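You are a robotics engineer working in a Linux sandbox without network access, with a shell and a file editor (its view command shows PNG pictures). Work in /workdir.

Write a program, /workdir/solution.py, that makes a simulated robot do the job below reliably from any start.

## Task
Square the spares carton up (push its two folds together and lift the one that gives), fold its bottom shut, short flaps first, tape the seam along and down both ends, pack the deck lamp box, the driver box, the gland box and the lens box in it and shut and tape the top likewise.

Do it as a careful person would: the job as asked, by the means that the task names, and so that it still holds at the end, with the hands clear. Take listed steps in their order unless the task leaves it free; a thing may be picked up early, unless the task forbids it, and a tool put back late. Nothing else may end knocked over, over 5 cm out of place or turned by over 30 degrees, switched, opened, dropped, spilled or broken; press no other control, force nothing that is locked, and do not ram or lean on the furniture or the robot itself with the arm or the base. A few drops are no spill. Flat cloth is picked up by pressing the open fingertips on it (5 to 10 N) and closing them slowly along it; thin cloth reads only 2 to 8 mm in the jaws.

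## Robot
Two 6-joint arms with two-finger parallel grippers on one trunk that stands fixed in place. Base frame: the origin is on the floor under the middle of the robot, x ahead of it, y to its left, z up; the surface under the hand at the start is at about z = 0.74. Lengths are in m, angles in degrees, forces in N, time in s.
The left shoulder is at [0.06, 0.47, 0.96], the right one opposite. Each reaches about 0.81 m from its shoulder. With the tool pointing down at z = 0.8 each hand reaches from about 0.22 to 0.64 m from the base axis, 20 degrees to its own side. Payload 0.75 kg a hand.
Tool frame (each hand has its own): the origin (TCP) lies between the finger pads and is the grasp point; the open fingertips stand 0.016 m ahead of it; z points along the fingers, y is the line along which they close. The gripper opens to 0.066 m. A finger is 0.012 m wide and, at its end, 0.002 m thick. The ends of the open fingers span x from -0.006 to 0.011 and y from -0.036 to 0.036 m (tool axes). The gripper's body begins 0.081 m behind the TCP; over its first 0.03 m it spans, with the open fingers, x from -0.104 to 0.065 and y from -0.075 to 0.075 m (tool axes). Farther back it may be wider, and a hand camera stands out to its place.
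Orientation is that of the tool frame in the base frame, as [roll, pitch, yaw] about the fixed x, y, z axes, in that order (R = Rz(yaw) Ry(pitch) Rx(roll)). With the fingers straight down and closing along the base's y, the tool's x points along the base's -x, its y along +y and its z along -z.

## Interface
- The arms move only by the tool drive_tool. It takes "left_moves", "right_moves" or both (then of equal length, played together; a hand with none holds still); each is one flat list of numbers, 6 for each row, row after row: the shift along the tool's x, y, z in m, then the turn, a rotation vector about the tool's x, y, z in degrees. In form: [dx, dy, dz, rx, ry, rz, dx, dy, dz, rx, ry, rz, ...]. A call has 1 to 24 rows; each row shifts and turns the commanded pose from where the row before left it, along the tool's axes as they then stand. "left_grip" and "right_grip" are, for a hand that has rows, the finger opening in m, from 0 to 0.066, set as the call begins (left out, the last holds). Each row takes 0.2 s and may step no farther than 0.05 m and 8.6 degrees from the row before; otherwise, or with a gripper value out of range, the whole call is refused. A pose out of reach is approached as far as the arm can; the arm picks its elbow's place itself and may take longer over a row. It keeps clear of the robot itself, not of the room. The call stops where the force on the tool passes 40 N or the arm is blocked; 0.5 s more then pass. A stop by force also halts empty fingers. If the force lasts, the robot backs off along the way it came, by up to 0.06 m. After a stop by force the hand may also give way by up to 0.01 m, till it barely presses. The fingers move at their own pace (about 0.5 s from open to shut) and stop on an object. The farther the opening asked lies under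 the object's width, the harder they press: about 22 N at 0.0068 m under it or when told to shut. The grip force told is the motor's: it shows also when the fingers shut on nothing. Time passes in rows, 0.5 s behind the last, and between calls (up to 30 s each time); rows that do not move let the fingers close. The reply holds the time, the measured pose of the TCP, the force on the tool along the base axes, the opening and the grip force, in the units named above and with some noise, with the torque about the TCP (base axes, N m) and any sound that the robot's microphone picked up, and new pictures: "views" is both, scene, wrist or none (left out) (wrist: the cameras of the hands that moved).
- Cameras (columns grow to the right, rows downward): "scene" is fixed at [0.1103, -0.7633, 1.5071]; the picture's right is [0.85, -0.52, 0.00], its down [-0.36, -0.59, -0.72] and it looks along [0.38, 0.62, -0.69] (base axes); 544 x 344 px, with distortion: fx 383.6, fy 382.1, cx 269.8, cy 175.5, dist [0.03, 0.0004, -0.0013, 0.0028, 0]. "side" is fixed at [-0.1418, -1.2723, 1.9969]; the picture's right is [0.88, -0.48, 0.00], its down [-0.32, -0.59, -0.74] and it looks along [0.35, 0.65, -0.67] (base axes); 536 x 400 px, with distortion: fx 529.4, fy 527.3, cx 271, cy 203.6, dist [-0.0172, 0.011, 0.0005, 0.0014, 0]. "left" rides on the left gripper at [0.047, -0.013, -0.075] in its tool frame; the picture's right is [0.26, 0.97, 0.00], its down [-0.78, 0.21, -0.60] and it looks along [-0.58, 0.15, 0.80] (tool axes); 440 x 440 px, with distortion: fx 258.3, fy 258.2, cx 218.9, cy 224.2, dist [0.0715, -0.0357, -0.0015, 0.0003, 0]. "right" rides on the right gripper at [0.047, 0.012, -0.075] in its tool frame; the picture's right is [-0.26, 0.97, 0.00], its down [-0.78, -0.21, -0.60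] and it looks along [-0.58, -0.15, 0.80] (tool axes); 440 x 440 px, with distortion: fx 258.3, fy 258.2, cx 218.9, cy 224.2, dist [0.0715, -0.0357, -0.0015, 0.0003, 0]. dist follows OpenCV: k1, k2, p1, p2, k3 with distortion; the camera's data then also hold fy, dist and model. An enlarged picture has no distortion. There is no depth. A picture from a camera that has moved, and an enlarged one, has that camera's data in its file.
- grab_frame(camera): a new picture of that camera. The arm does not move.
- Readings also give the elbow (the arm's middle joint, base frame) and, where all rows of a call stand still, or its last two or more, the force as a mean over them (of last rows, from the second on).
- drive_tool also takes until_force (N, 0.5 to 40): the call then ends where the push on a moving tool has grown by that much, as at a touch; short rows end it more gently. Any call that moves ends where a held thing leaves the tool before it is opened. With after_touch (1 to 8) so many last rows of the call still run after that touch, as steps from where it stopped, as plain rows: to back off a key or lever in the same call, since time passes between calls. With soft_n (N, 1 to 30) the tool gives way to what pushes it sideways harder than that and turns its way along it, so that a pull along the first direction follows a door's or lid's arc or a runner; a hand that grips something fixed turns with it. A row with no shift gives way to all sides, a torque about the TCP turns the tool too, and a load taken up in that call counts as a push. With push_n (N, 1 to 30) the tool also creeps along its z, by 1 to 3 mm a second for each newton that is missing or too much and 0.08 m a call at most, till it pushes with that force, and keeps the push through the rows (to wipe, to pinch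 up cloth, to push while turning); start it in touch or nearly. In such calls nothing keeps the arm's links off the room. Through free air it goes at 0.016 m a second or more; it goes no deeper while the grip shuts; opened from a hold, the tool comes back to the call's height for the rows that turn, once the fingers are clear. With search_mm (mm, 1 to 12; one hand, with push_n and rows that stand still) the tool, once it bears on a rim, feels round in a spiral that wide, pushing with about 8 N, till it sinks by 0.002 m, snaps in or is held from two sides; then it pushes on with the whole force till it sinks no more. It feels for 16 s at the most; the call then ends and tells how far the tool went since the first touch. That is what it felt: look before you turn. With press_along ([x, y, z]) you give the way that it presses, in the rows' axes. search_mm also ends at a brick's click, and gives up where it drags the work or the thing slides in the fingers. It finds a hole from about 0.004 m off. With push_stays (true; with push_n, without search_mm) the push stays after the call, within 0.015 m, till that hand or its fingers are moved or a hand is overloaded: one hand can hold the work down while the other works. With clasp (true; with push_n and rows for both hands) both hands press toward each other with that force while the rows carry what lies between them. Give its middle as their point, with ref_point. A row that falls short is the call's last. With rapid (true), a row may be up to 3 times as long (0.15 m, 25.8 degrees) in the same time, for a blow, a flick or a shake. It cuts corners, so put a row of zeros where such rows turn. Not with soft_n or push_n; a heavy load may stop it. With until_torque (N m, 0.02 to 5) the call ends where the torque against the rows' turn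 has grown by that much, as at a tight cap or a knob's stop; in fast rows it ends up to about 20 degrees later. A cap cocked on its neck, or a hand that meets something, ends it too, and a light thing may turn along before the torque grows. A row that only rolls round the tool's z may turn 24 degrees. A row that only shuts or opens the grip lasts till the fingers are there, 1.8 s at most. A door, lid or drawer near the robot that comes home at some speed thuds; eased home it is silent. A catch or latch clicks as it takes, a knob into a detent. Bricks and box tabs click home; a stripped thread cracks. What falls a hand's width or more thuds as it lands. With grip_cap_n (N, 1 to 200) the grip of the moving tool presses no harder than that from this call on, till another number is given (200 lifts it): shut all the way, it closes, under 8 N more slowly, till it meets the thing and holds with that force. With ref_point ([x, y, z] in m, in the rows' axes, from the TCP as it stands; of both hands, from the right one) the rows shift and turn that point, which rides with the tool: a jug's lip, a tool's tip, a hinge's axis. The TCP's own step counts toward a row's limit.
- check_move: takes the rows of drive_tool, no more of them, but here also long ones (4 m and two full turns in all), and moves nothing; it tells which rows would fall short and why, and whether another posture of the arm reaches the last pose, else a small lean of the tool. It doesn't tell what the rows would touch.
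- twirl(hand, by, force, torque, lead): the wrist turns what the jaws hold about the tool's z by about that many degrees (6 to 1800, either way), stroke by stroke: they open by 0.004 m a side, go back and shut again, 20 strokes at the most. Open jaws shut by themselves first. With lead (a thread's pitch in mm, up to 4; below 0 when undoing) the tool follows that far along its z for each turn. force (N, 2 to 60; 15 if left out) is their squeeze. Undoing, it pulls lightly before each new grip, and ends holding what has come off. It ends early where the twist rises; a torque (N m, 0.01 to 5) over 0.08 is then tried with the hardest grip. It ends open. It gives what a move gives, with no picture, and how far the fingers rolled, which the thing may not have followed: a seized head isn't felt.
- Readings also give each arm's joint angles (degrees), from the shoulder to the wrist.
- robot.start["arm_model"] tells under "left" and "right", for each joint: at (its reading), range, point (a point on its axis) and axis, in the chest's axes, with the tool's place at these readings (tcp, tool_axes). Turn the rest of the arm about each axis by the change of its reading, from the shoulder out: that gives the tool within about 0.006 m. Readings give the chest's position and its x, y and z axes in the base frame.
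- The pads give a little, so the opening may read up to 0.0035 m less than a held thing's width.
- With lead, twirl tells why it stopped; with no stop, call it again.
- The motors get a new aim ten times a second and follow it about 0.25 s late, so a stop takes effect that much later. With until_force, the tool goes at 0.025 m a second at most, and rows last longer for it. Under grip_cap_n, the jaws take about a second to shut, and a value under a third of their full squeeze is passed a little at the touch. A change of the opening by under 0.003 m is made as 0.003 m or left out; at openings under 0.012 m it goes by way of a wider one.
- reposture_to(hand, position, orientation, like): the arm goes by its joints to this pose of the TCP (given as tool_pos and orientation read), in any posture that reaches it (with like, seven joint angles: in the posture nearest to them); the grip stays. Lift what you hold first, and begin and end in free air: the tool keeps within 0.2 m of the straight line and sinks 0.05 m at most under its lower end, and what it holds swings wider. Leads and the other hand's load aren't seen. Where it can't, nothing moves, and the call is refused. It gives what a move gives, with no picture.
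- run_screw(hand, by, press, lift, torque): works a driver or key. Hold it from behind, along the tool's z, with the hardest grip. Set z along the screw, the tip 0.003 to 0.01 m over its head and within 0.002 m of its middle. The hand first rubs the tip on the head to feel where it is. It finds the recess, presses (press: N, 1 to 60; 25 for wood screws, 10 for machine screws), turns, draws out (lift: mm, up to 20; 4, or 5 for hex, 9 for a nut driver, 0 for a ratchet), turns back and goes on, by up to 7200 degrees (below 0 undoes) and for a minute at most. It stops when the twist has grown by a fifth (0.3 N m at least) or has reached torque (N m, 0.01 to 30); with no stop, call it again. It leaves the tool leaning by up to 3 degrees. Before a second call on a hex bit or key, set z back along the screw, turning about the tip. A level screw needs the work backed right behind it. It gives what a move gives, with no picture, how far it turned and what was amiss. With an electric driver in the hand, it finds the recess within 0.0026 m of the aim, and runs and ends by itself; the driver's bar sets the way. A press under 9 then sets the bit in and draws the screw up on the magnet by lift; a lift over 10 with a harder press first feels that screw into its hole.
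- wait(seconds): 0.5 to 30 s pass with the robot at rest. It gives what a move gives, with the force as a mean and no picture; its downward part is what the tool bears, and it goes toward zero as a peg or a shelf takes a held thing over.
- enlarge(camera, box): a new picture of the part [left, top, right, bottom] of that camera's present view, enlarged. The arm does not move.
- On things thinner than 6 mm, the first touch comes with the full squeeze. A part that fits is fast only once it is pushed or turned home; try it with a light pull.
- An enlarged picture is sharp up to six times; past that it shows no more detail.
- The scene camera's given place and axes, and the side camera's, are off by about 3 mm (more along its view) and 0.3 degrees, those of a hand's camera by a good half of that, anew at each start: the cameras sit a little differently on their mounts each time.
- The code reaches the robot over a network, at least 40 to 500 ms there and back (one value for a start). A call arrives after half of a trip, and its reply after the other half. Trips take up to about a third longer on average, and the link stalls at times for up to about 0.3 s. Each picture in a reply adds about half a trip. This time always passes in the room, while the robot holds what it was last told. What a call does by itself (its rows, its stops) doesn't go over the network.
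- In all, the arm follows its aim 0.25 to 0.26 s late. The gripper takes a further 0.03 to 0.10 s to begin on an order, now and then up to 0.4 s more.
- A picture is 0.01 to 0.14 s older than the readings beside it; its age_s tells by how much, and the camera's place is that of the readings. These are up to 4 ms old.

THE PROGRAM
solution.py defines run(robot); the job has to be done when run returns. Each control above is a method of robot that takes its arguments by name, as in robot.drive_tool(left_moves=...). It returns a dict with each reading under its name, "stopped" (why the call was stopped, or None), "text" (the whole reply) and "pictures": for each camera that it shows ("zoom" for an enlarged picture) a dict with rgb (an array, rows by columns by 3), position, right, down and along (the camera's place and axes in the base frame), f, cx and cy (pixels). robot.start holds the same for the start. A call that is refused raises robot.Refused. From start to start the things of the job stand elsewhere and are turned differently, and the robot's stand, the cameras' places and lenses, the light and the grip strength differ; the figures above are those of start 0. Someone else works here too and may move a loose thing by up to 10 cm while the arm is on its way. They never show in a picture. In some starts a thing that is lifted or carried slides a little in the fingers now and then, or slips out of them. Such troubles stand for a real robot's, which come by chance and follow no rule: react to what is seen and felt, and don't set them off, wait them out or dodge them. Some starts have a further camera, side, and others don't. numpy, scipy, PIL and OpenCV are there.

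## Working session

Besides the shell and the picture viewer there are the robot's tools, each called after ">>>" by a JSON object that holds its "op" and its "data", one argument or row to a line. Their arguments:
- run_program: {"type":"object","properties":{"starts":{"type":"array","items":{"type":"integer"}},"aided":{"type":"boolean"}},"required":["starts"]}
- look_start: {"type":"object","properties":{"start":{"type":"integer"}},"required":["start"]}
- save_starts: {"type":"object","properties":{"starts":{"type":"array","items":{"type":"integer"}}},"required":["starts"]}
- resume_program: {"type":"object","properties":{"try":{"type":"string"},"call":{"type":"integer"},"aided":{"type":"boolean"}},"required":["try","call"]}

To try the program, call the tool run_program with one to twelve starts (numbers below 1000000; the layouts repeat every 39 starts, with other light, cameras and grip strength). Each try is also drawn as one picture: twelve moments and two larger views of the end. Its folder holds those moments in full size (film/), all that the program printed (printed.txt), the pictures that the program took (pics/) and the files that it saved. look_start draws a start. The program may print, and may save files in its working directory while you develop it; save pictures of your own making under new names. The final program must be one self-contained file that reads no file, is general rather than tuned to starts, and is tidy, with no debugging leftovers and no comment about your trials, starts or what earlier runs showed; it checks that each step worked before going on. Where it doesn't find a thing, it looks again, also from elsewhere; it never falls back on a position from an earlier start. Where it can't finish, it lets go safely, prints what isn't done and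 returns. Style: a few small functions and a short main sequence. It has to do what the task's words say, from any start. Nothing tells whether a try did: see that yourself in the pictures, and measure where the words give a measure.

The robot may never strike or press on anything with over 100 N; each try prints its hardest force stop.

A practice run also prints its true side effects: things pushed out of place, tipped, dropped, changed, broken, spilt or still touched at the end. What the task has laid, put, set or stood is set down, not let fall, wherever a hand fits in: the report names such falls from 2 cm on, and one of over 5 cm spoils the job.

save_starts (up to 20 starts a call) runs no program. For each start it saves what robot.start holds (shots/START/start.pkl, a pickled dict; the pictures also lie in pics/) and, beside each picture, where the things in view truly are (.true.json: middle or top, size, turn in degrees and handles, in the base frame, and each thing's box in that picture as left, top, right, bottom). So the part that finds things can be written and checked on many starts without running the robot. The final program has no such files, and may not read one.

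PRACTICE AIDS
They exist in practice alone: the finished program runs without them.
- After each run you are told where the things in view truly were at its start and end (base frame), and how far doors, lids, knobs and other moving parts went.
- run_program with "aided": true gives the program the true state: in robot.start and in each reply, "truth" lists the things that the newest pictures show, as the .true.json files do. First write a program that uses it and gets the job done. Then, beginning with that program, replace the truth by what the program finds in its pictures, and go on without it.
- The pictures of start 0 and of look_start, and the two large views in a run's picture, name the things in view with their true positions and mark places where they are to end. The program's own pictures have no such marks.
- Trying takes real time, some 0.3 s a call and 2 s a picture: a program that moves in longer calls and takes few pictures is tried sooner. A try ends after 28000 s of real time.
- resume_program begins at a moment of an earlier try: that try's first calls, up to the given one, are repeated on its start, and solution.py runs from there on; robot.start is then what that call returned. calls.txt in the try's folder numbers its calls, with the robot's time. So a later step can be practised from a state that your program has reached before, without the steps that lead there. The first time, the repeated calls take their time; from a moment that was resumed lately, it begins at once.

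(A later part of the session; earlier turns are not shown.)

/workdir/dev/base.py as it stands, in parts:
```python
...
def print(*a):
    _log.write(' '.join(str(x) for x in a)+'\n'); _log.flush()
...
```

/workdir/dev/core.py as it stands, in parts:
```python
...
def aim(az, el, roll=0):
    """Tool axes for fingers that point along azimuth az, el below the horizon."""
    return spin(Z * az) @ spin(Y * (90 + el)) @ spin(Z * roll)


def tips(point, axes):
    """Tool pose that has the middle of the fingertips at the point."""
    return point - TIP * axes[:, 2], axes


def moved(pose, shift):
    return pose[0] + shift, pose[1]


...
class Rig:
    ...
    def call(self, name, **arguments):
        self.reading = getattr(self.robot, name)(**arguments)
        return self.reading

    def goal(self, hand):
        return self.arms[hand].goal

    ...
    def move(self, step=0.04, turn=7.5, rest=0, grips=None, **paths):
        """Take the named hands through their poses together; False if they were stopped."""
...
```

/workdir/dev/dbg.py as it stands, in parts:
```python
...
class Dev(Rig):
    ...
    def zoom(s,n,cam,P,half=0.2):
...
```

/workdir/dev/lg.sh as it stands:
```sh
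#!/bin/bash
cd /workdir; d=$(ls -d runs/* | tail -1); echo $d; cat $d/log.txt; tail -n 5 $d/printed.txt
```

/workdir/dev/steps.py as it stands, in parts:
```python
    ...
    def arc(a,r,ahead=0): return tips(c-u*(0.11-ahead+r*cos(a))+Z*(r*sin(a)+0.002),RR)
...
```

>>> {"op": "run_program", "data": {
  "starts": [10],
  "aided": true
}}

```text
start 10: the program ran to its end; ended at 85 s after 42 calls; force stops 0; side effects: none; picture: runs/025_start10/film.png
truly, at the start (base frame, m): spares carton middle [0.38, -0.175, 0.742], turned -90.0 degrees; deck lamp box middle [0.283, 0.039, 0.761], turned -50.0 degrees; spares carton inside top [0.335, -0.175, 0.818], turned -90.0 degrees; driver box middle [0.468, 0.174, 0.755], turned -34.0 degrees; gland box middle [0.332, 0.234, 0.756], turned 122.0 degrees; lens box middle [0.59, 0.064, 0.753], turned 79.0 degrees; spares carton left bottom flap middle [0.295, -0.14, 0.748], turned to 0.0 degrees (shut 90.0, open 0.0); spares carton left wall middle [0.38, -0.14, 0.748], turned to 2.0 degrees (shut 90.0, open 0.0); spares carton front bottom flap middle [0.291, -0.175, 0.742], turned to 0.0 degrees (shut 90.0, open 0.0); spares carton left top flap middle [0.465, -0.14, 0.748], turned to 0.0 degrees (shut 90.0, open 0.0); spares carton back bottom flap middle [0.291, -0.325, 0.751], turned to 0.0 degrees (shut 90.0, open 0.0); spares carton front top flap middle [0.469, -0.175, 0.742], turned to 0.0 degrees (shut 90.0, open 0.0); spares carton back wall middle [0.38, -0.325, 0.751], turned to 178.0 degrees (shut 90.0, open 0.0); spares carton right bottom flap middle [0.295, -0.36, 0.744], turned to -0.0 degrees (shut 90.0, open 0.0); spares carton right wall middle [0.38, -0.36, 0.744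], turned to 2.0 degrees (shut 90.0, open 0.0); spares carton back top flap middle [0.469, -0.325, 0.751], turned to 0.0 degrees (shut 90.0, open 0.0)
truly, at the end (base frame, m): spares carton middle [0.377, 0.086, 0.742], turned -85.0 degrees; deck lamp box middle [0.47, 0.281, 0.761], turned -91.0 degrees; spares carton inside top [0.332, 0.082, 0.818], turned -85.0 degrees; driver box middle [0.38, 0.28, 0.755], turned -91.0 degrees; gland box middle [0.29, 0.274, 0.756], turned -1.0 degrees; lens box middle [0.59, 0.064, 0.753], turned 79.0 degrees; spares carton left wall middle [0.373, 0.13, 0.779], turned to 27.0 degrees (shut 90.0, open 0.0); spares carton left bottom flap middle [0.288, 0.123, 0.779], turned to 0.0 degrees (shut 90.0, open 0.0); spares carton left top flap middle [0.458, 0.137, 0.78], turned to -0.6 degrees (shut 90.0, open 0.0); spares carton back wall middle [0.388, -0.047, 0.814], turned to 153.0 degrees (shut 90.0, open 0.0); spares carton right wall middle [0.391, -0.091, 0.776], turned to 27.0 degrees (shut 90.0, open 0.0); spares carton front bottom flap middle [0.288, 0.079, 0.742], turned to 0.9 degrees (shut 90.0, open 0.0); spares carton back bottom flap middle [0.299, -0.054, 0.814], turned to -0.0 degrees (shut 90.0, open 0.0); spares carton right bottom flap middle [0.307, -0.098, 0.776], turned to 0.0 degrees (shut 90.0, open 0.0); spares carton front top flap middle [0.465, 0.093, 0.743], turned to 1.2 degrees (shut 90.0, open 0.0); spares carton right top flap middle [0.476, -0.084, 0.776], turned to -0.1 degrees (shut 90.0, open 0.0)
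truly, parts that move: spares carton left bottom flap turns from 90 (shut) to 0 (open) degrees: 0 at the start, 0 to 0 on the way, 0 at the end; spares carton left wall turns from 90 (shut) to 0 (open) degrees: 2 at the start, 2 to 88 on the way, 27 at the end; spares carton front bottom flap turns from 90 (shut) to 0 (open) degrees: 0 at the start, 0 to 0.9 on the way, 0.9 at the end; spares carton left top flap turns from 90 (shut) to 0 (open) degrees: 0 at the start, -0.6 to 0 on the way, -0.6 at the end; spares carton back bottom flap turns from 90 (shut) to 0 (open) degrees: 0 at the start, 0 to 0 on the way, -0 at the end; spares carton front top flap turns from 90 (shut) to 0 (open) degrees: 0 at the start, 0 to 1.2 on the way, 1.2 at the end; spares carton back wall turns from 90 (shut) to 0 (open) degrees: 178 at the start, 92 to 178 on the way, 153 at the end; spares carton right bottom flap turns from 90 (shut) to 0 (open) degrees: -0 at the start, -0 to -0 on the way, 0 at the end
```

```bash
/workdir/dev/lg.sh
```

```text
runs/025_start10
== begin after call 0 t 0.0
#1 jump(62) L[331,200,979] e[1,0,-1] F[4,-5,-1]  |  c[0.38,-0.175,0.742] y-90 t0
#2 jump(59) R[331,-300,981] e[1,0,1] F[4,3,1]  |  c[0.38,-0.175,0.742] y-90 t0
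== park_boxes after call 2 t 2.9
#3 L[333,233,853] e[1,-1,1] F[0,-1,2]  |  c[0.38,-0.175,0.742] y-90 t0
#4 L[332,234,763] e[0,0,1] F[1,-1,1]  |  c[0.38,-0.175,0.742] y-90 t0
#5 L[332,235,762] e[0,1,0] F[0,0,10] w48  |  c[0.38,-0.175,0.742] y-90 t0
#6 L[291,280,764] e[1,1,1] F[0,-1,2] w48  |  c[0.38,-0.175,0.742] y-90 t0
#7 L[290,281,764] e[1,1,0] F[1,0,2]  |  c[0.38,-0.175,0.742] y-90 t0
#8 L[289,281,861] e[-1,1,-2] F[1,-1,-3]  |  c[0.38,-0.175,0.742] y-90 t0
#9 L[467,175,853] e[-1,1,1] F[-6,4,0]  |  c[0.38,-0.175,0.742] y-90 t0
#10 L[469,174,764] e[1,0,2] F[2,0,2]  |  c[0.38,-0.175,0.742] y-90 t0
#11 L[468,174,761] e[1,0,1] F[1,-1,2]  |  c[0.38,-0.175,0.742] y-90 t0
#12 L[468,174,761] e[1,1,1] F[0,0,6] w45  |  c[0.38,-0.175,0.742] y-90 t0
#13 L[380,281,764] e[0,1,1] F[0,0,0] w45  |  c[0.38,-0.175,0.742] y-90 t0
#14 L[380,281,763] e[0,1,0] F[1,0,1]  |  c[0.38,-0.175,0.742] y-90 t0
#15 L[380,282,862] e[0,2,-1] F[0,0,-3]  |  c[0.38,-0.175,0.742] y-90 t0
far lens box
#16 L[281,40,854] e[-2,1,2] F[-3,5,0]  |  c[0.38,-0.175,0.742] y-90 t0
#17 L[281,39,764] e[-2,0,2] F[-1,0,1]  |  c[0.38,-0.175,0.742] y-90 t0
#18 L[283,38,762] e[-1,-1,2] F[-2,4,1]  |  c[0.38,-0.175,0.742] y-90 t0
#19 L[284,37,762] e[0,-1,2] F[-3,5,1] w51  |  c[0.38,-0.175,0.742] y-90 t0
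#20 L[470,280,763] e[0,0,0] F[0,0,2] w51  |  c[0.38,-0.175,0.742] y-90 t0
#21 L[470,280,763] e[0,0,0] F[-1,0,2]  |  c[0.38,-0.175,0.742] y-90 t0
#22 L[471,280,862] e[1,1,-1] F[0,0,-4]  |  c[0.38,-0.175,0.742] y-90 t0
#23 L[352,221,949] e[2,1,-1] F[4,-3,1]  |  c[0.38,-0.175,0.742] y-90 t0
== drag_flat after call 23 t 42.0
#24 R[377,-211,848] e[-1,0,1] F[-3,-3,1]  |  c[0.38,-0.175,0.742] y-90 t0
#25 R[378,-210,779] e[0,0,2] F[2,0,2]  |  c[0.38,-0.175,0.742] y-90 t0
#26 R[380,-208,770] e[2,2,10] F[-9,-7,20]  |  c[0.382,-0.173,0.742] y-90 t0
#27 R[376,-65,770] e[8,0,11] F[-4,-8,13]  |  c[0.378,-0.036,0.742] y-90 t0
#28 R[368,-65,860] e[0,0,1] F[-1,-1,-3]  |  c[0.373,-0.037,0.742] y-89 t0
== square after call 28 t 49.5
#29 R[379,-323,856] e[1,1,0] F[4,2,-2]  |  c[0.373,-0.037,0.742] y-89 t0
#30 L[370,104,857] e[-1,1,1] F[-4,4,1]  |  c[0.373,-0.037,0.742] y-89 t0
#31 L[369,103,773] e[-1,0,3] F[0,0,1] R[379,-325,772] e[1,-1,2] F[1,1,2]  |  c[0.373,-0.037,0.742] y-89 t0
#32 L[368,104,759] e[-3,1,10] F[-11,17,23] R[379,-326,756] e[1,-1,6] F[-12,-8,22] w64  |  c[0.373,-0.037,0.742] y-89 t0
#33 L[366,105,759] e[-2,1,-1] F[4,-4,-3] R[378,-326,757] e[-1,0,0] F[0,0,-2]  |  c[0.373,-0.037,0.742] y-89 t0
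#34 L[368,82,761] e[0,3,1] F[-3,6,3] R[378,-308,757] e[-1,-2,0] F[-4,-2,2]  |  c[0.373,-0.038,0.742] y-89 t0
#35 R[381,-304,757] e[3,-10,0] F[-6,-13,5]  |  c[0.373,-0.036,0.742] y-90 t0
#36 R[380,-242,875] e[3,-6,3] F[1,-4,-2]  | rw 49 c[0.377,-0.031,0.746] y-92 t2
#37 L[372,88,763] e[4,2,2] F[0,2,4] R[377,-159,903] e[2,-3,0] F[-3,-6,0]  | rw 88 c[0.372,-0.036,0.746] y-90 t2
#38 L[366,215,909] e[0,-1,-1] F[4,-2,-2]  | rw 27 c[0.377,0.086,0.742] y-85 t0
#39 R[374,-58,869] e[0,-1,0] F[-4,-4,1]  | rw 27 c[0.377,0.086,0.742] y-85 t0
#40 R[373,-51,862] e[0,-1,0] F[-4,-5,1]  | rw 27 c[0.377,0.086,0.742] y-85 t0
#41 wait | rw 27 c[0.377,0.086,0.742] y-85 t0
#42 R[376,-205,961] e[0,0,1] F[-1,0,-3]  | rw 27 c[0.377,0.086,0.742] y-85 t0
```

```bash
cd /workdir; ls; ls dev; cat dev/core.py
```

```text
dev
pics
runs
shots
solution.py
start0
base.py
core.py
dbg.py
fit.py
grid.py
kin.py
lay.py
lg.sh
mk.sh
steps.py
vis.py
import itertools

import cv2
import numpy as np
from scipy import ndimage
from scipy.optimize import least_squares
from scipy.spatial.transform import Rotation

HANDS = ("left", "right")
TABLE = 0.74
OPEN = 0.066
TIP = 0.016


class Failed(Exception):
    """A step could not be done."""


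# ---------------------------------------------------------------- geometry

def vec(*values):
    return np.array(values, float)


X, Y, Z = np.eye(3)


def sin(angle):
    return np.sin(np.radians(angle))


def cos(angle):
    return np.cos(np.radians(angle))


def wrap(angle, period=360):
    return (angle + period / 2) % period - period / 2


def norm(v):
    return float(np.linalg.norm(v))


def unit(v):
    return v / norm(v)


def heading(angle):
    return vec(cos(angle), sin(angle), 0)


def azimuth(v):
    return float(np.degrees(np.arctan2(v[1], v[0])))


def spin(rotvec):
    """Rotation matrix of a rotation vector in degrees."""
    return cv2.Rodrigues(np.radians(np.asarray(rotvec, float)))[0]


def turn_of(matrix):
    return np.degrees(Rotation.from_matrix(matrix).as_rotvec())


def aim(az, el, roll=0):
    """Tool axes for fingers that point along azimuth az, el below the horizon."""
    return spin(Z * az) @ spin(Y * (90 + el)) @ spin(Z * roll)


def tips(point, axes):
    """Tool pose that has the middle of the fingertips at the point."""
    return point - TIP * axes[:, 2], axes


def moved(pose, shift):
    return pose[0] + shift, pose[1]


def up(pose, height):
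    return moved(pose, Z * height)


def steps_between(a, b, step, turn):
    return int(max(norm(b[0] - a[0]) / step, norm(turn_of(a[1].T @ b[1])) / turn)) + 1


def blend(a, b, count):
    turn = turn_of(a[1].T @ b[1])
    return [(a[0] + (b[0] - a[0]) * i / count, a[1] @ spin(turn * i / count))
            for i in range(1, count + 1)]


# -------------------------------------------------------------- kinematics

SHOULDER = {"left": vec(0.06, 0.47, 0.96), "right": vec(0.06, -0.47, 0.96)}
MIRROR = {"left": -1, "right": 1}
UPPER_ARM, FOREARM, HAND = vec(0.05955, 0, 0.3), 0.3, 0.1997
JOINT_LOW = vec(-175, -104, 2, -175, -105, -175)
JOINT_HIGH = vec(175, 70, 178, 175, 126, 175)
REACH = 0.598
SAG = vec(0, 0.205, 0.12, 0.9, 0.4, 0.9)
PLAY = vec(0.17, 0.24, 0.14, 0.18, 0.27, 0.18)
PLAY_PER_LOAD = vec(0, 0.125, 0.07, 0, 0, 0)


def chain(hand, q):
    """Elbow, wrist and tool positions and the axes of forearm, wrist and tool."""
    side = MIRROR[hand]
    upper = spin(Z * side * q[0]) @ spin(Y * q[1])
    fore = upper @ spin(Y * q[2])
    rolled = fore @ spin(Z * side * q[3])
    tool = rolled @ spin(Y * q[4]) @ spin(Z * side * q[5])
    elbow = SHOULDER[hand] + upper @ UPPER_ARM
    wrist = elbow + fore[:, 2] * FOREARM
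    return elbow, wrist, wrist + tool[:, 2] * HAND, fore, rolled, tool


def forward(hand, q):
    parts = chain(hand, q)
    return parts[2], parts[5]


def stretch(hand, pose):
    return norm(pose[0] - pose[1][:, 2] * HAND - SHOULDER[hand])


def postures(hand, pose):
    """The two sets of joint angles that reach a pose, or none."""
    side, upper, span = MIRROR[hand], norm(UPPER_ARM), stretch(hand, pose)
    if not 0.15 < span < REACH:
        return []
    d = pose[0] - pose[1][:, 2] * HAND - SHOULDER[hand]
    crank = np.arctan2(UPPER_ARM[0], UPPER_ARM[2])
    lift = np.arccos((upper ** 2 + span ** 2 - FOREARM ** 2) / (2 * upper * span))
    bend = np.arccos((span ** 2 - upper ** 2 - FOREARM ** 2) / (2 * upper * FOREARM))
    q1, q2, q3 = np.degrees([np.arctan2(d[1], d[0]),
                             np.arctan2(np.hypot(d[0], d[1]), d[2]) - lift - crank, bend + crank])
    m = (spin(Z * q1) @ spin(Y * (q2 + q3))).T @ pose[1]
    q4, q5, q6 = np.degrees([np.arctan2(m[1, 2], m[0, 2]), np.arccos(np.clip(m[2, 2], -1, 1)),
                             np.arctan2(m[2, 1], -m[2, 0])])
    return [vec(side * q1, q2, q3, side * q4, q5, side * q6),
            vec(side * q1, q2, q3, side * wrap(q4 + 180), -q5, side * wrap(q6 + 180))]


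def nearest_posture(hand, pose, last):
    options = [last + wrap(q - last) for q in postures(hand, pose)]
    return min(options, key=lambda q: np.abs(q - last).sum()) if options else None


def leeway(hand, poses, q):
    """Degrees that the joints keep from their ends, and from a flip, along the poses."""
    least = min((q - JOINT_LOW).min(), (JOINT_HIGH - q).min())
    for a, b in zip(poses, poses[1:]):
        for pose in blend(a, b, steps_between(a, b, 0.02, 4)):
            last, q = q, nearest_posture(hand, pose, q)
            if q is None:
                return -360
            least = min(least, (q - JOINT_LOW).min(), (JOINT_HIGH - q).min(), 30 - np.abs(q - last).max())
    return least


def best_posture(hand, poses):
    """Leeway and joint angles at the first pose from which the others follow best."""
    options = [(leeway(hand, poses, q), q) for q in postures(hand, poses[0])]
    return max(options, default=(-360, None), key=lambda o: min(o[0], 15) - 0.01 * np.abs(o[1][[3, 5]]).sum())


def gravity(hand, q, load):
    """Torque of the arm's weight and its load (kg, place in the tool) about each joint."""
    elbow, wrist, point, fore, rolled, tool = chain(hand, q)
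    side, root = MIRROR[hand], SHOULDER[hand]
    masses = [((root + elbow) / 2, 0.8, 2), ((elbow + wrist) / 2, 0.6, 3),
              (wrist + 0.075 * tool[:, 2], 0.9, 6), (point + tool @ load[1], load[0], 6)]
    axes = [(root, Z), (root, fore[:, 1]), (elbow, fore[:, 1]), (wrist, side * fore[:, 2]),
            (wrist, rolled[:, 1]), (wrist, side * tool[:, 2])]
    return vec(*[sum(9.81 * mass * (axis[1] * (at - on)[0] - axis[0] * (at - on)[1])
                     for at, mass, joints in masses if j < joints) for j, (on, axis) in enumerate(axes)])


# ------------------------------------------------------------------ motion

NO_LOAD = (0.0, vec(0, 0, 0))


class Arm:
    """Where an arm is meant to be, and the command that gets it there despite sag and friction."""

    def __init__(self, hand, reading):
        self.hand, self.load = hand, NO_LOAD
        self.reset(reading)

    def reset(self, reading):
        self.goal = self.sent = pose_in(reading, self.hand)
        self.q = np.delete(reading[self.hand + "_joint angles"], 2)
        self.way = np.zeros(6)

    def command(self, pose, q=None):
        q = nearest_posture(self.hand, pose, self.q) if q is None else q
        if q is None:
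            raise Failed(f"a place is out of the {self.hand} arm's reach")
        self.way = np.clip(self.way + (q - self.q) / 0.06, -1, 1)
        self.goal, self.q = pose, q
        torque = gravity(self.hand, q, self.load)
        return forward(self.hand, q - SAG * torque + self.way * (PLAY + PLAY_PER_LOAD * np.abs(torque)))

    def row_to(self, pose):
        point, axes = self.sent
        self.sent = pose
        return [float(v) for v in (*(axes.T @ (pose[0] - point)), *turn_of(axes.T @ pose[1]))]


def pose_in(reading, hand):
    return (vec(*reading[hand + "_tool_pos"]),
            Rotation.from_euler("xyz", reading[hand + "_orientation"], degrees=True).as_matrix())


class Rig:
    """Both arms, moved through poses in the base frame."""

    def __init__(self, robot):
        self.robot, self.reading = robot, robot.start
        self.arms = {hand: Arm(hand, robot.start) for hand in HANDS}

    def call(self, name, **arguments):
        self.reading = getattr(self.robot, name)(**arguments)
        return self.reading

    def goal(self, hand):
        return self.arms[hand].goal

    def at(self, hand):
        return pose_in(self.reading, hand)

    def force(self, hand):
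        return vec(*self.reading[hand + "_ft_force"])

    def width(self, hand):
        return self.reading[hand + "_width"]

    def rows(self, paths, step, turn):
        """For each row to be played, its six numbers for each hand."""
        arms, rows = {hand: self.arms[hand] for hand in paths}, []
        for i in range(max(map(len, paths.values()))):
            ends = {hand: path[min(i, len(path) - 1)] for hand, path in paths.items()}
            count = max(steps_between(arms[h].goal, ends[h], step, turn) for h in arms)
            legs = {h: blend(arms[h].goal, ends[h], count) for h in arms}
            for k in range(count):
                sent = {h: arms[h].command(legs[h][k]) for h in arms}
                parts = max(steps_between(arms[h].sent, sent[h], 0.049, 8.5) for h in arms)
                split = {h: blend(arms[h].sent, sent[h], parts) for h in arms}
                rows += [{h: arms[h].row_to(split[h][n]) for h in arms} for n in range(parts)]
        return rows

    def move(self, step=0.04, turn=7.5, rest=0, grips=None, **paths):
        """Take the named hands through their poses together; False if they were stopped."""
        paths = {hand: path if isinstance(path, list) else [path] for hand, path in paths.items()}
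        for hand, path in paths.items():
            if leeway(hand, [self.goal(hand)] + path, self.arms[hand].q) == -360:
                raise Failed(f"a place is out of the {hand} arm's reach")
        rows = self.rows(paths, step, turn) + [{hand: [0.0] * 6 for hand in paths}] * rest
        extra = {hand + "_grip": width for hand, width in (grips or {}).items()}
        for i in range(0, len(rows), 24):
            moves = {hand + "_moves": [v for row in rows[i:i + 24] for v in row[hand]] for hand in paths}
            reading = self.call("drive_tool", **moves, **extra)
            if reading["stopped"] or "out of reach" in reading["text"]:
                for hand in paths:
                    self.arms[hand].reset(reading)
                return False
        return True

    def shift(self, step=0.04, **shifts):
        return self.move(step=step, **{hand: moved(self.goal(hand), by) for hand, by in shifts.items()})

    def grip(self, **widths):
        return self.move(rest=2, grips=widths, **{hand: self.goal(hand) for hand in widths})

    def settle(self, tolerance=0.002, **poses):
        """Take out what the readings still show between the hands and these poses."""
        for _ in range(2):
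            errors = {hand: pose[0] - self.at(hand)[0] for hand, pose in poses.items()}
            errors = {hand: np.clip(e, -0.015, 0.015) for hand, e in errors.items() if norm(e) > tolerance}
            if errors:
                self.shift(**errors)

    def reposture(self, hand, *poses):
        """Go by the joints to the first pose, in the posture that suits the others."""
        arm, q = self.arms[hand], best_posture(hand, poses)[1]
        if q is None:
            raise Failed(f"a place is out of the {hand} arm's reach")
        arm.sent = arm.command(poses[0], q)
        angles = Rotation.from_matrix(arm.sent[1]).as_euler("xyz", degrees=True)
        reading = self.call("reposture_to", hand=hand, position=arm.sent[0].tolist(),
                            orientation=angles.tolist(), like=np.insert(q, 2, 0).tolist())
        if reading["stopped"]:
            arm.reset(reading)

    def travel(self, hand, *poses):
        """Go through free air to the first pose, ready to follow the others."""
        if leeway(hand, [self.goal(hand), *poses], self.arms[hand].q) > 8:
            self.move(**{hand: poses[0]})
        else:
            self.reposture(hand, *poses)
```

```bash
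cd /workdir; cat dev/dbg.py; cat dev/steps.py; cat dev/mk.sh; cat dev/lg.sh; ls runs
```

```text
# ---- DEV
import glob, json, pickle, copy, os, sys, traceback
np.set_printoptions(precision=3,suppress=True,linewidth=170)
_log=open('log.txt','w')
def log(*a):
    _log.write(' '.join(str(x) for x in a)+'\n'); _log.flush()
def truth(r):
    return {t['name'].replace('spares carton ',''):t for t in r.get('truth',[])}
def state(r):
    T=truth(r); o=[]
    for k,v in sorted(T.items()):
        if 'now' in v and abs(v['now'])>2 and k!='back wall' and not (k=='left wall' and 'right wall' in T): o.append('%s %.0f'%(''.join(w[0] for w in k.split()),v['now']))
    c=T.get('spares carton')
    return '| '+' '.join(o)+(' c%s y%d t%d'%(str(c['centre']).replace(' ',''),c['yaw'],c['tilt']) if c else '')
def mm(v): return str(np.round(np.array(v)*1e3).astype(int).tolist()).replace(' ','')
class Dev(Rig):
    quiet=False
    def __init__(s,robot):
        super().__init__(robot); s.hist=[]; s.T={}; s.mem={}; s.n=0; s.used=[]
        r=s.reading
        if r['t']>0:
            best=None
            for f in sorted(glob.glob('../*/hist.pkl'))[::-1][:60]:
                for e in pickle.load(open(f,'rb')):
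                    d=abs(e['t']-r['t'])*0.01+sum(np.abs(np.array(r[h+'_tool_pos'])-e[h]).sum() for h in HANDS)
                    if best is None or d<=best[0]+1e-9 and (f==best[2] or d<best[0]-1e-9): best=(d,e,f)
            e=best[1]; log('resumed %.4f'%best[0],best[2],'call',e['n']); s.mem=e['mem']; s.T=e['T']; s.n=e['n']
            for h in HANDS: s.arms[h].__dict__.update(e['arms'][h])
        s.note()
    def note(s):
        r=s.reading; s.T.update(truth(r))
        s.hist.append(copy.deepcopy(dict(t=r['t'],n=s.n,left=r['left_tool_pos'],right=r['right_tool_pos'],used=s.used,q={h:np.delete(r[h+'_joint angles'],2) for h in HANDS},F={h:r[h+'_ft_force']+r[h+'_ft_torque'] for h in HANDS},arms={h:s.arms[h].__dict__ for h in HANDS},mem=s.mem,T=s.T)))
    def flush(s): pickle.dump(s.hist,open('hist.pkl','wb'))
    def call(s,name,**k):
        r=super().call(name,**k); s.n+=1; s.T.update(truth(r))
        for l in r['text'].split('\n'):
            if 'reach' in l or 'sound' in l or 'hear' in l: log('   !',l)
        if name=='wait': s.note(); log('#%d wait'%s.n,state(r))
        return r
    def tell(s,hands,what=''):
        r=s.reading; s.used=list(hands); s.note()
        if not s.quiet or r['stopped']: log('#%d%s'%(s.n,what),*['%s%s e%s F%s%s'%(h[0].upper(),mm(s.at(h)[0]),mm(s.at(h)[0]-s.goal(h)[0]),mm(s.force(h)/1e3),'' if s.width(h)>0.065 else ' w%.0f'%(s.width(h)*1e3)) for h in hands],(r['stopped'] or '')[:75],state(r))
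    def move(s,**k):
        for h in HANDS:
            if h in k:
                m=leeway(h,[s.goal(h)]+(k[h] if isinstance(k[h],list) else [k[h]]),s.arms[h].q)
                if m<2: log('   ! leeway',h,m)
        ok=super().move(**k); s.tell([h for h in HANDS if h in k]); return ok
    def reposture(s,hand,*poses):
        m=best_posture(hand,poses)[0]
        super().reposture(hand,*poses); s.tell([hand],' jump(%d)'%m)
    def sv(s,n,r,c='zoom'):
        p=r['pictures'][c]
        cv2.imwrite(n+'.png', p['rgb'][:,:,::-1])
        json.dump({k:(v.tolist() if hasattr(v,'tolist') else v) for k,v in p.items() if k!='rgb'},open(n+'.json','w'))
    def snap(s,n,cam):
        r=s.robot.grab_frame(camera=cam); s.sv(n,r,cam); s.T.update(truth(r)); return r
    def zoom(s,n,cam,P,half=0.2):
        c=s.mem.get(cam) if cam in ('scene','side') else None
        if c is None:
            c=s.robot.grab_frame(camera=cam)['pictures'][cam]
            if cam in ('scene','side'): s.mem[cam]={**c,'rgb':np.zeros(c['rgb'].shape[:2]+(0,))}
        d=np.array(P,float)-c['position']; z=d@c['along']
        u,v=c['cx']+c['f']*(d@c['right'])/z, c['cy']+c['f']*(d@c['down'])/z
        H,W=c['rgb'].shape[:2]; half=min(half*c['f']/norm(d),W/2); hh=half*H/W
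        u=min(max(u,half),W-half); v=min(max(v,hh),H-hh)
        r=s.robot.enlarge(camera=cam,box=[int(u-half),int(v-hh),int(u+half),int(v+hh)]); s.sv(n,r); s.T.update(truth(r)); return r
def stages(robot,*fs):
    b=Dev(robot)
    try:
        for f in fs:
            log('==',f.__name__,'after call',b.n,'t',b.reading['t']); f(b); b.note(); b.flush()
    except Exception: log(traceback.format_exc()[-700:])
    b.flush()


BOXES={'deck lamp box':(0.052,0.052,0.042),'driver box':(0.075,0.046,0.030),'gland box':(0.066,0.050,0.032),'lens box':(0.088,0.044,0.026)}
WORK=vec(0.37,-0.03,TABLE)
def see_box(b,n):
    t=b.T[n]; return vec(*t['centre'][:2],TABLE),t['yaw']+(90 if n=='gland box' else 0)
def see_flat(b):
    t=b.T['spares carton']; return vec(*t['centre'][:2],TABLE),t['yaw']+90
def begin(b):
    b.reposture('left',(vec(0.33,0.2,0.98),aim(-45,80))); b.reposture('right',(vec(0.33,-0.3,0.98),aim(30,80)))
def box_grasp(n,p,yaw):
    for tilt in (0,10,20,30,38):
        best=[]
        for k in range(0,360,90 if n=='deck lamp box' else 180):
            g=tips(p+Z*(0.006+0.008*sin(tilt)),aim(yaw+k,90-tilt))
            if stretch('left',g)<0.585: best.append((abs(wrap(yaw+k-azimuth(p-SHOULDER['left']))),g,tilt))
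        if best: return min(best,key=lambda x:x[0])[1:]
def park_boxes(b):
    for n in sorted(BOXES,key=lambda n:-see_box(b,n)[0][1]):
        p,yaw=see_box(b,n)
        if p[1]>0.25: continue
        g=box_grasp(n,p,yaw)
        if g is None: log('far',n); continue
        g,tilt=g
        others=[see_box(b,m)[0] for m in BOXES if m!=n]
        x=next(x for x in np.arange(0.29,0.62,0.01) if all(norm(vec(x,0.28,TABLE)-o)>0.083 for o in others))
        put=tips(vec(x,0.28,TABLE+0.007+0.008*sin(tilt)),aim(-90,90-tilt))
        b.travel('left',up(g,0.09),g,up(g,0.09),up(put,0.09),put)
        b.move(left=g,step=0.025); b.settle(left=g)
        b.grip(left=0.0)
        b.move(left=[up(g,0.09),up(put,0.09),up(put,0.02),put]); b.settle(left=put)
        b.grip(left=OPEN)
        b.move(left=up(put,0.1))
    b.move(left=(vec(0.35,0.22,0.95),aim(-60,70)))
def drag_flat(b):
    c,yaw=see_flat(b); u=heading(yaw+90)
    R=aim(yaw+70,70); d=WORK-c
    g=tips(c-0.03*u+Z*0.012,R)
    b.travel('right',up(g,0.08),g,moved(g,d))
    b.move(right=up(g,0.01)); b.move(right=up(g,-0.008),step=0.01)
    b.shift(right=d,step=0.02)
    b.shift(right=Z*0.1)
def square(b):
    c,yaw=see_flat(b); u=heading(yaw+90)
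    RL=aim(yaw-90,72); RR=aim(yaw+90,75)
    L=tips(c+0.135*u,RL); R=tips(c-0.283*u,RR)
    def arc(a,r,ahead=0): return tips(c-u*(0.11-ahead+r*cos(a))+Z*(r*sin(a)+0.002),RR)
    b.travel('right',up(R,0.1),R,arc(90,0.15),arc(135,0.15)); b.travel('left',up(L,0.1),L)
    b.move(left=up(L,0.015),right=up(R,0.015))
    b.move(left=up(L,-0.006),right=up(R,-0.006),step=0.007)
    L,R=up(b.at('left'),0.001),up(b.at('right'),0.001)
    b.move(left=(L[0],RL),right=(R[0],RR))
    b.shift(left=-0.024*u,right=0.020*u,step=0.01)
    b.shift(right=0.012*u,step=0.01)
    b.move(right=[arc(a,0.15,0.012) for a in (4,7,10,15,20,30,40,50)],step=0.01)
    low=b.goal('left')[0]+TIP*RL[:,2]
    b.move(right=[arc(60,0.148,0.01),arc(70,0.145,0.004),arc(80,0.145,0.002),arc(88,0.145)],left=[tips(low+Z*0.001*i,aim(yaw-90,e)) for i,e in ((1,62),(2,54),(3,48),(4,45))],step=0.01)
    b.move(left=[moved(b.goal('left'),0.03*u+Z*0.01),moved(b.goal('left'),0.13*u+Z*0.15)])
    b.move(right=[arc(a,0.145) for a in (100,110,120,130)],step=0.01)
    b.move(right=arc(134,0.145),step=0.01)
    b.call('wait',seconds=10)
    b.move(right=[arc(a,0.155) for a in (125,110,95,80)]+[arc(75,0.21)],step=0.02)
#!/bin/bash
cd /workdir; (cat dev/core.py dev/steps.py dev/dbg.py; cat) > solution.py
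#!/bin/bash
cd /workdir; d=$(ls -d runs/* | tail -1); echo $d; cat $d/log.txt; tail -n 5 $d/printed.txt
003_start7
004_start7
005_start7
006_start10
007_start10
008_start10
009_start10
010_start10
011_start7
012_start10
013_start10
014_start10
015_start10
016_start10
017_start10
018_start10
019_start10
020_start10
021_start10
022_start10
023_start10
024_start48
024_start7
025_start10
```

```bash
cd /workdir; tail -n 22 runs/025_start10/log.txt; cat dev/base.py | sed -n 1,200p | grep -n "def clasp" -A25; cat dev/lay.py; python3 -c "
import json,glob
f=sorted(glob.glob('shots/10/pics/*.true.json'))
print(f)
print(open(f[0]).read()[:3500])"
```

```text
#23 L[352,221,949] e[2,1,-1] F[4,-3,1]  |  c[0.38,-0.175,0.742] y-90 t0
== drag_flat after call 23 t 42.0
#24 R[377,-211,848] e[-1,0,1] F[-3,-3,1]  |  c[0.38,-0.175,0.742] y-90 t0
#25 R[378,-210,779] e[0,0,2] F[2,0,2]  |  c[0.38,-0.175,0.742] y-90 t0
#26 R[380,-208,770] e[2,2,10] F[-9,-7,20]  |  c[0.382,-0.173,0.742] y-90 t0
#27 R[376,-65,770] e[8,0,11] F[-4,-8,13]  |  c[0.378,-0.036,0.742] y-90 t0
#28 R[368,-65,860] e[0,0,1] F[-1,-1,-3]  |  c[0.373,-0.037,0.742] y-89 t0
== square after call 28 t 49.5
#29 R[379,-323,856] e[1,1,0] F[4,2,-2]  |  c[0.373,-0.037,0.742] y-89 t0
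#30 L[370,104,857] e[-1,1,1] F[-4,4,1]  |  c[0.373,-0.037,0.742] y-89 t0
#31 L[369,103,773] e[-1,0,3] F[0,0,1] R[379,-325,772] e[1,-1,2] F[1,1,2]  |  c[0.373,-0.037,0.742] y-89 t0
#32 L[368,104,759] e[-3,1,10] F[-11,17,23] R[379,-326,756] e[1,-1,6] F[-12,-8,22] w64  |  c[0.373,-0.037,0.742] y-89 t0
#33 L[366,105,759] e[-2,1,-1] F[4,-4,-3] R[378,-326,757] e[-1,0,0] F[0,0,-2]  |  c[0.373,-0.037,0.742] y-89 t0
#34 L[368,82,761] e[0,3,1] F[-3,6,3] R[378,-308,757] e[-1,-2,0] F[-4,-2,2]  |  c[0.373,-0.038,0.742] y-89 t0
#35 R[381,-304,757] e[3,-10,0] F[-6,-13,5]  |  c[0.373,-0.036,0.742] y-90 t0
#36 R[380,-242,875] e[3,-6,3] F[1,-4,-2]  | rw 49 c[0.377,-0.031,0.746] y-92 t2
#37 L[372,88,763] e[4,2,2] F[0,2,4] R[377,-159,903] e[2,-3,0] F[-3,-6,0]  | rw 88 c[0.372,-0.036,0.746] y-90 t2
#38 L[366,215,909] e[0,-1,-1] F[4,-2,-2]  | rw 27 c[0.377,0.086,0.742] y-85 t0
#39 R[374,-58,869] e[0,-1,0] F[-4,-4,1]  | rw 27 c[0.377,0.086,0.742] y-85 t0
#40 R[373,-51,862] e[0,-1,0] F[-4,-5,1]  | rw 27 c[0.377,0.086,0.742] y-85 t0
#41 wait | rw 27 c[0.377,0.086,0.742] y-85 t0
#42 R[376,-205,961] e[0,0,1] F[-1,0,-3]  | rw 27 c[0.377,0.086,0.742] y-85 t0
130:def clasp(c,yaw,turn,gap,al=35):
131-    """both tool poses with the fingertips gap/2 each side of c along the carton's y"""
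132-    Y=rot('z',yaw); Q=Y@rot('y',turn)
133-    o={}
134-    for h,s in (('left',-1),('right',1)):
135-        d=V(1,0,0); z=V(0,s,0)*cos(al)+d*sin(al); x=d*cos(al)-V(0,s,0)*sin(al)
136-        R=Q@np.c_[x,np.cross(z,x),z]
137-        o[h]=tip(np.array(c)-Y@V(0,s*gap/2,0),R)
138-    return o
import json,glob,numpy as np,cv2,pickle
def things(i):
    T={}
    for f in glob.glob(f'/workdir/shots/{i}/pics/*.true.json'):
        for t in json.load(open(f))['things']: T[t['name']]=t
    return T
if __name__=='__main__':
    names=set()
    ims=[]
    for i in range(39):
        T=things(i); names|=set(T)
        S=230; im=np.full((int(.95*S),int(1.35*S*0.66/0.66)-60,3),255,np.uint8)
        def px(x,y): return (int((0.38-y)*200),int((1.0-x)*200))
        im=np.full((200,240,3),255,np.uint8)
        def rect(c,sx,sy,yaw,col):
            a=np.radians(yaw); e=np.array([np.cos(a),np.sin(a)]); f=np.array([-e[1],e[0]])
            P=[np.array(c[:2])+e*sx/2*s+f*sy/2*t for s,t in((1,1),(1,-1),(-1,-1),(-1,1))]
            cv2.polylines(im,[np.array([px(*p) for p in P])],True,col,1)
        for n,t in T.items():
            if n=='spares carton':
                a=np.radians(t['yaw']); c=np.array(t['centre'][:2])+0.075*np.array([np.cos(a),np.sin(a)])
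                rect(c,0.37,0.25,t['yaw'],(0,100,200)); rect(t['centre'],0.22,0.25,t['yaw'],(0,100,200))
            elif 'size' in t and 'centre' in t: rect(t['centre'],t['size'][0],t['size'][1],t['yaw'],(0,0,255) if 'gun' in n else (200,0,0) if 'box' in n else (0,150,0))
        for y in(.47,-.47): cv2.circle(im,px(0.06,y),4,(0,0,0),-1)
        cv2.circle(im,px(0.4,0),1,(0,0,0),-1)
        cv2.putText(im,str(i),(2,12),0,0.45,(0,0,0),1); cv2.rectangle(im,(0,0),(239,199),(128,128,128))
        ims.append(im)
    ims+= [ims[0]*0]*3
    cv2.imwrite('/workdir/pics/t.png',np.vstack([np.hstack(ims[i:i+7]) for i in range(0,42,7)]))
    print(names)
['shots/10/pics/000_left.true.json', 'shots/10/pics/000_right.true.json', 'shots/10/pics/000_scene.true.json', 'shots/10/pics/000_side.true.json']
{"time_s": 0.0, "things": [{"name": "spares carton", "centre": [0.38, -0.175, 0.742], "size": [0.22, 0.101, 0.004], "yaw": -90.0, "tilt": 0, "foot_top_z": [0.74, 0.743], "box": [49, 11, 65, 112]}, {"name": "deck lamp box", "centre": [0.283, 0.039, 0.761], "size": [0.052, 0.052, 0.042], "yaw": -50.0, "tilt": 0, "foot_top_z": [0.74, 0.782], "box": [124, -2, 192, 35]}, {"name": "spares carton inside", "top": [0.335, -0.175, 0.818], "size": [0.208, 0.138], "yaw": -90.0}, {"name": "driver box", "centre": [0.468, 0.174, 0.755], "size": [0.075, 0.046, 0.03], "yaw": -34.0, "tilt": 0, "foot_top_z": [0.74, 0.77], "box": [204, 154, 262, 211]}, {"name": "gland box", "centre": [0.332, 0.234, 0.756], "size": [0.05, 0.066, 0.032], "yaw": 122.0, "tilt": 0, "foot_top_z": [0.74, 0.772], "box": [284, 59, 339, 136]}, {"name": "lens box", "centre": [0.59, 0.064, 0.753], "size": [0.088, 0.044, 0.026], "yaw": 79.0, "tilt": 0, "foot_top_z": [0.74, 0.766], "box": [121, 207, 180, 249]}, {"name": "spares carton left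 bottom flap", "centre": [0.295, -0.14, 0.748], "handles": [[0.265, -0.164, 0.749]], "moves": "turns", "axis": [0.0, -1.0, 0.03], "pivot": [0.333, -0.14, 0.748], "now": 0.0, "shut_open": [90.0, 0.0], "box": [-7, -2, 50, 17]}, {"name": "spares carton left wall", "centre": [0.38, -0.14, 0.748], "moves": "turns", "axis": [-1.0, 0.0, 0.0], "pivot": [0.38, -0.215, 0.749], "now": 2.0, "shut_open": [90.0, 0.0], "box": [-7, 0, 63, 109]}, {"name": "spares carton front bottom flap", "centre": [0.291, -0.175, 0.742], "handles": [[0.261, -0.139, 0.742]], "moves": "turns", "axis": [0.0, 1.0, 0.0], "pivot": [0.329, -0.175, 0.742], "now": 0.0, "shut_open": [90.0, 0.0], "box": [48, -2, 51, 11]}, {"name": "spares carton left top flap", "centre": [0.465, -0.14, 0.748], "handles": [[0.495, -0.14, 0.748]], "moves": "turns", "axis": [0.0, 1.0, -0.03], "pivot": [0.427, -0.14, 0.748], "now": 0.0, "shut_open": [90.0, 0.0], "box": [-7, 92, 63, 144]}, {"name": "spares carton back bottom flap", "centre": [0.291, -0.325, 0.751], "handles": [[0.261, -0.361, 0.751]], "moves": "turns", "axis": [0.0, -1.0, 0.0], "pivot": [0.329, -0.325, 0.751], "now": 0.0, "shut_open": [90.0, 0.0]}, {"name": "spares carton front top flap", "centre": [0.469, -0.175, 0.742], "handles": [[0.499, -0.175, 0.742]], "moves": "turns", "axis": [0.0, -1.0, 0.0], "pivot": [0.431, -0.175, 0.742], "now": 0.0, "shut_open": [90.0, 0.0], "box": [60, 111, 65, 141]}, {"name": "spares carton back wall", "centre": [0.38, -0.325, 0.751], "moves": "turns", "axis": [-1.0, 0.0, 0.0], "pivot": [0.38, -0.435, 0.749], "now": 178.0, "shut_open": [90.0, 0.0]}, {"name": "spares carton right bottom flap", "centre": [0.295, -0.36, 0.744], "handles": [[0.265, -0.336, 0.744]], "moves": "turns", "axis": [0.0, 1.0, -0.03], "pivot": [0.333, -0.36, 0.744],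 "now": -0.0, "shut_open": [90.0, 0.0]}, {"name": "spares carton right wall", "centre": [0.38, -0.36, 0.744], "moves": "turns", "axis": [-1.0, 0.0, 0.0], "pivot": [0.38, -0.285, 0.743], "now": 2.0, "shut_open": [90.0, 0.0]}, {"name": "spares carton back top flap", "centre": [0.469, -0.325, 0.751], "handles": [[0.499, -0.325, 0.751]], "moves": "turns", "axis": [0.0, 1.0, 0.0], "pivot": [0.431, -0.325, 0.751], "now": 0.0, "shut_open": [90.0, 0.0]}]}
```

```bash
cd /workdir; python3 - <<'E'
import re
s=open('dev/steps.py').read()
i=s.index("    b.move(right=[arc(60,0.148,0.01)")
s=s[:i]+'''    b.move(right=[arc(60,0.146,0.01),arc(70,0.142,0.006),arc(80,0.139,0.004),arc(90,0.137,0.002)],left=[tips(low+Z*0.001*i,aim(yaw-90,e)) for i,e in ((1,62),(2,54),(3,48),(4,45))],step=0.01)
    b.zoom('a','side',c+Z*0.1,0.25)
    b.move(right=[arc(100,0.136)],step=0.01)
    b.move(left=[moved(b.goal('left'),0.03*u+Z*0.01),moved(b.goal('left'),0.13*u+Z*0.15)])
    b.move(right=[arc(a,0.136) for a in (110,120,130)],step=0.01)
    b.move(right=arc(136,0.136),step=0.01)
    b.zoom('b','side',c+Z*0.1,0.25)
    b.call('wait',seconds=20)
    b.move(right=[arc(a,0.145) for a in (125,110,95,85)]+[arc(80,0.21)],step=0.02)
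    b.call('wait',seconds=3)
    b.call('wait',seconds=10)
'''
open('dev/steps.py','w').write(s)
E
echo "def run(robot): stages(robot,square)" | dev/mk.sh
```

```text
(no output)
```

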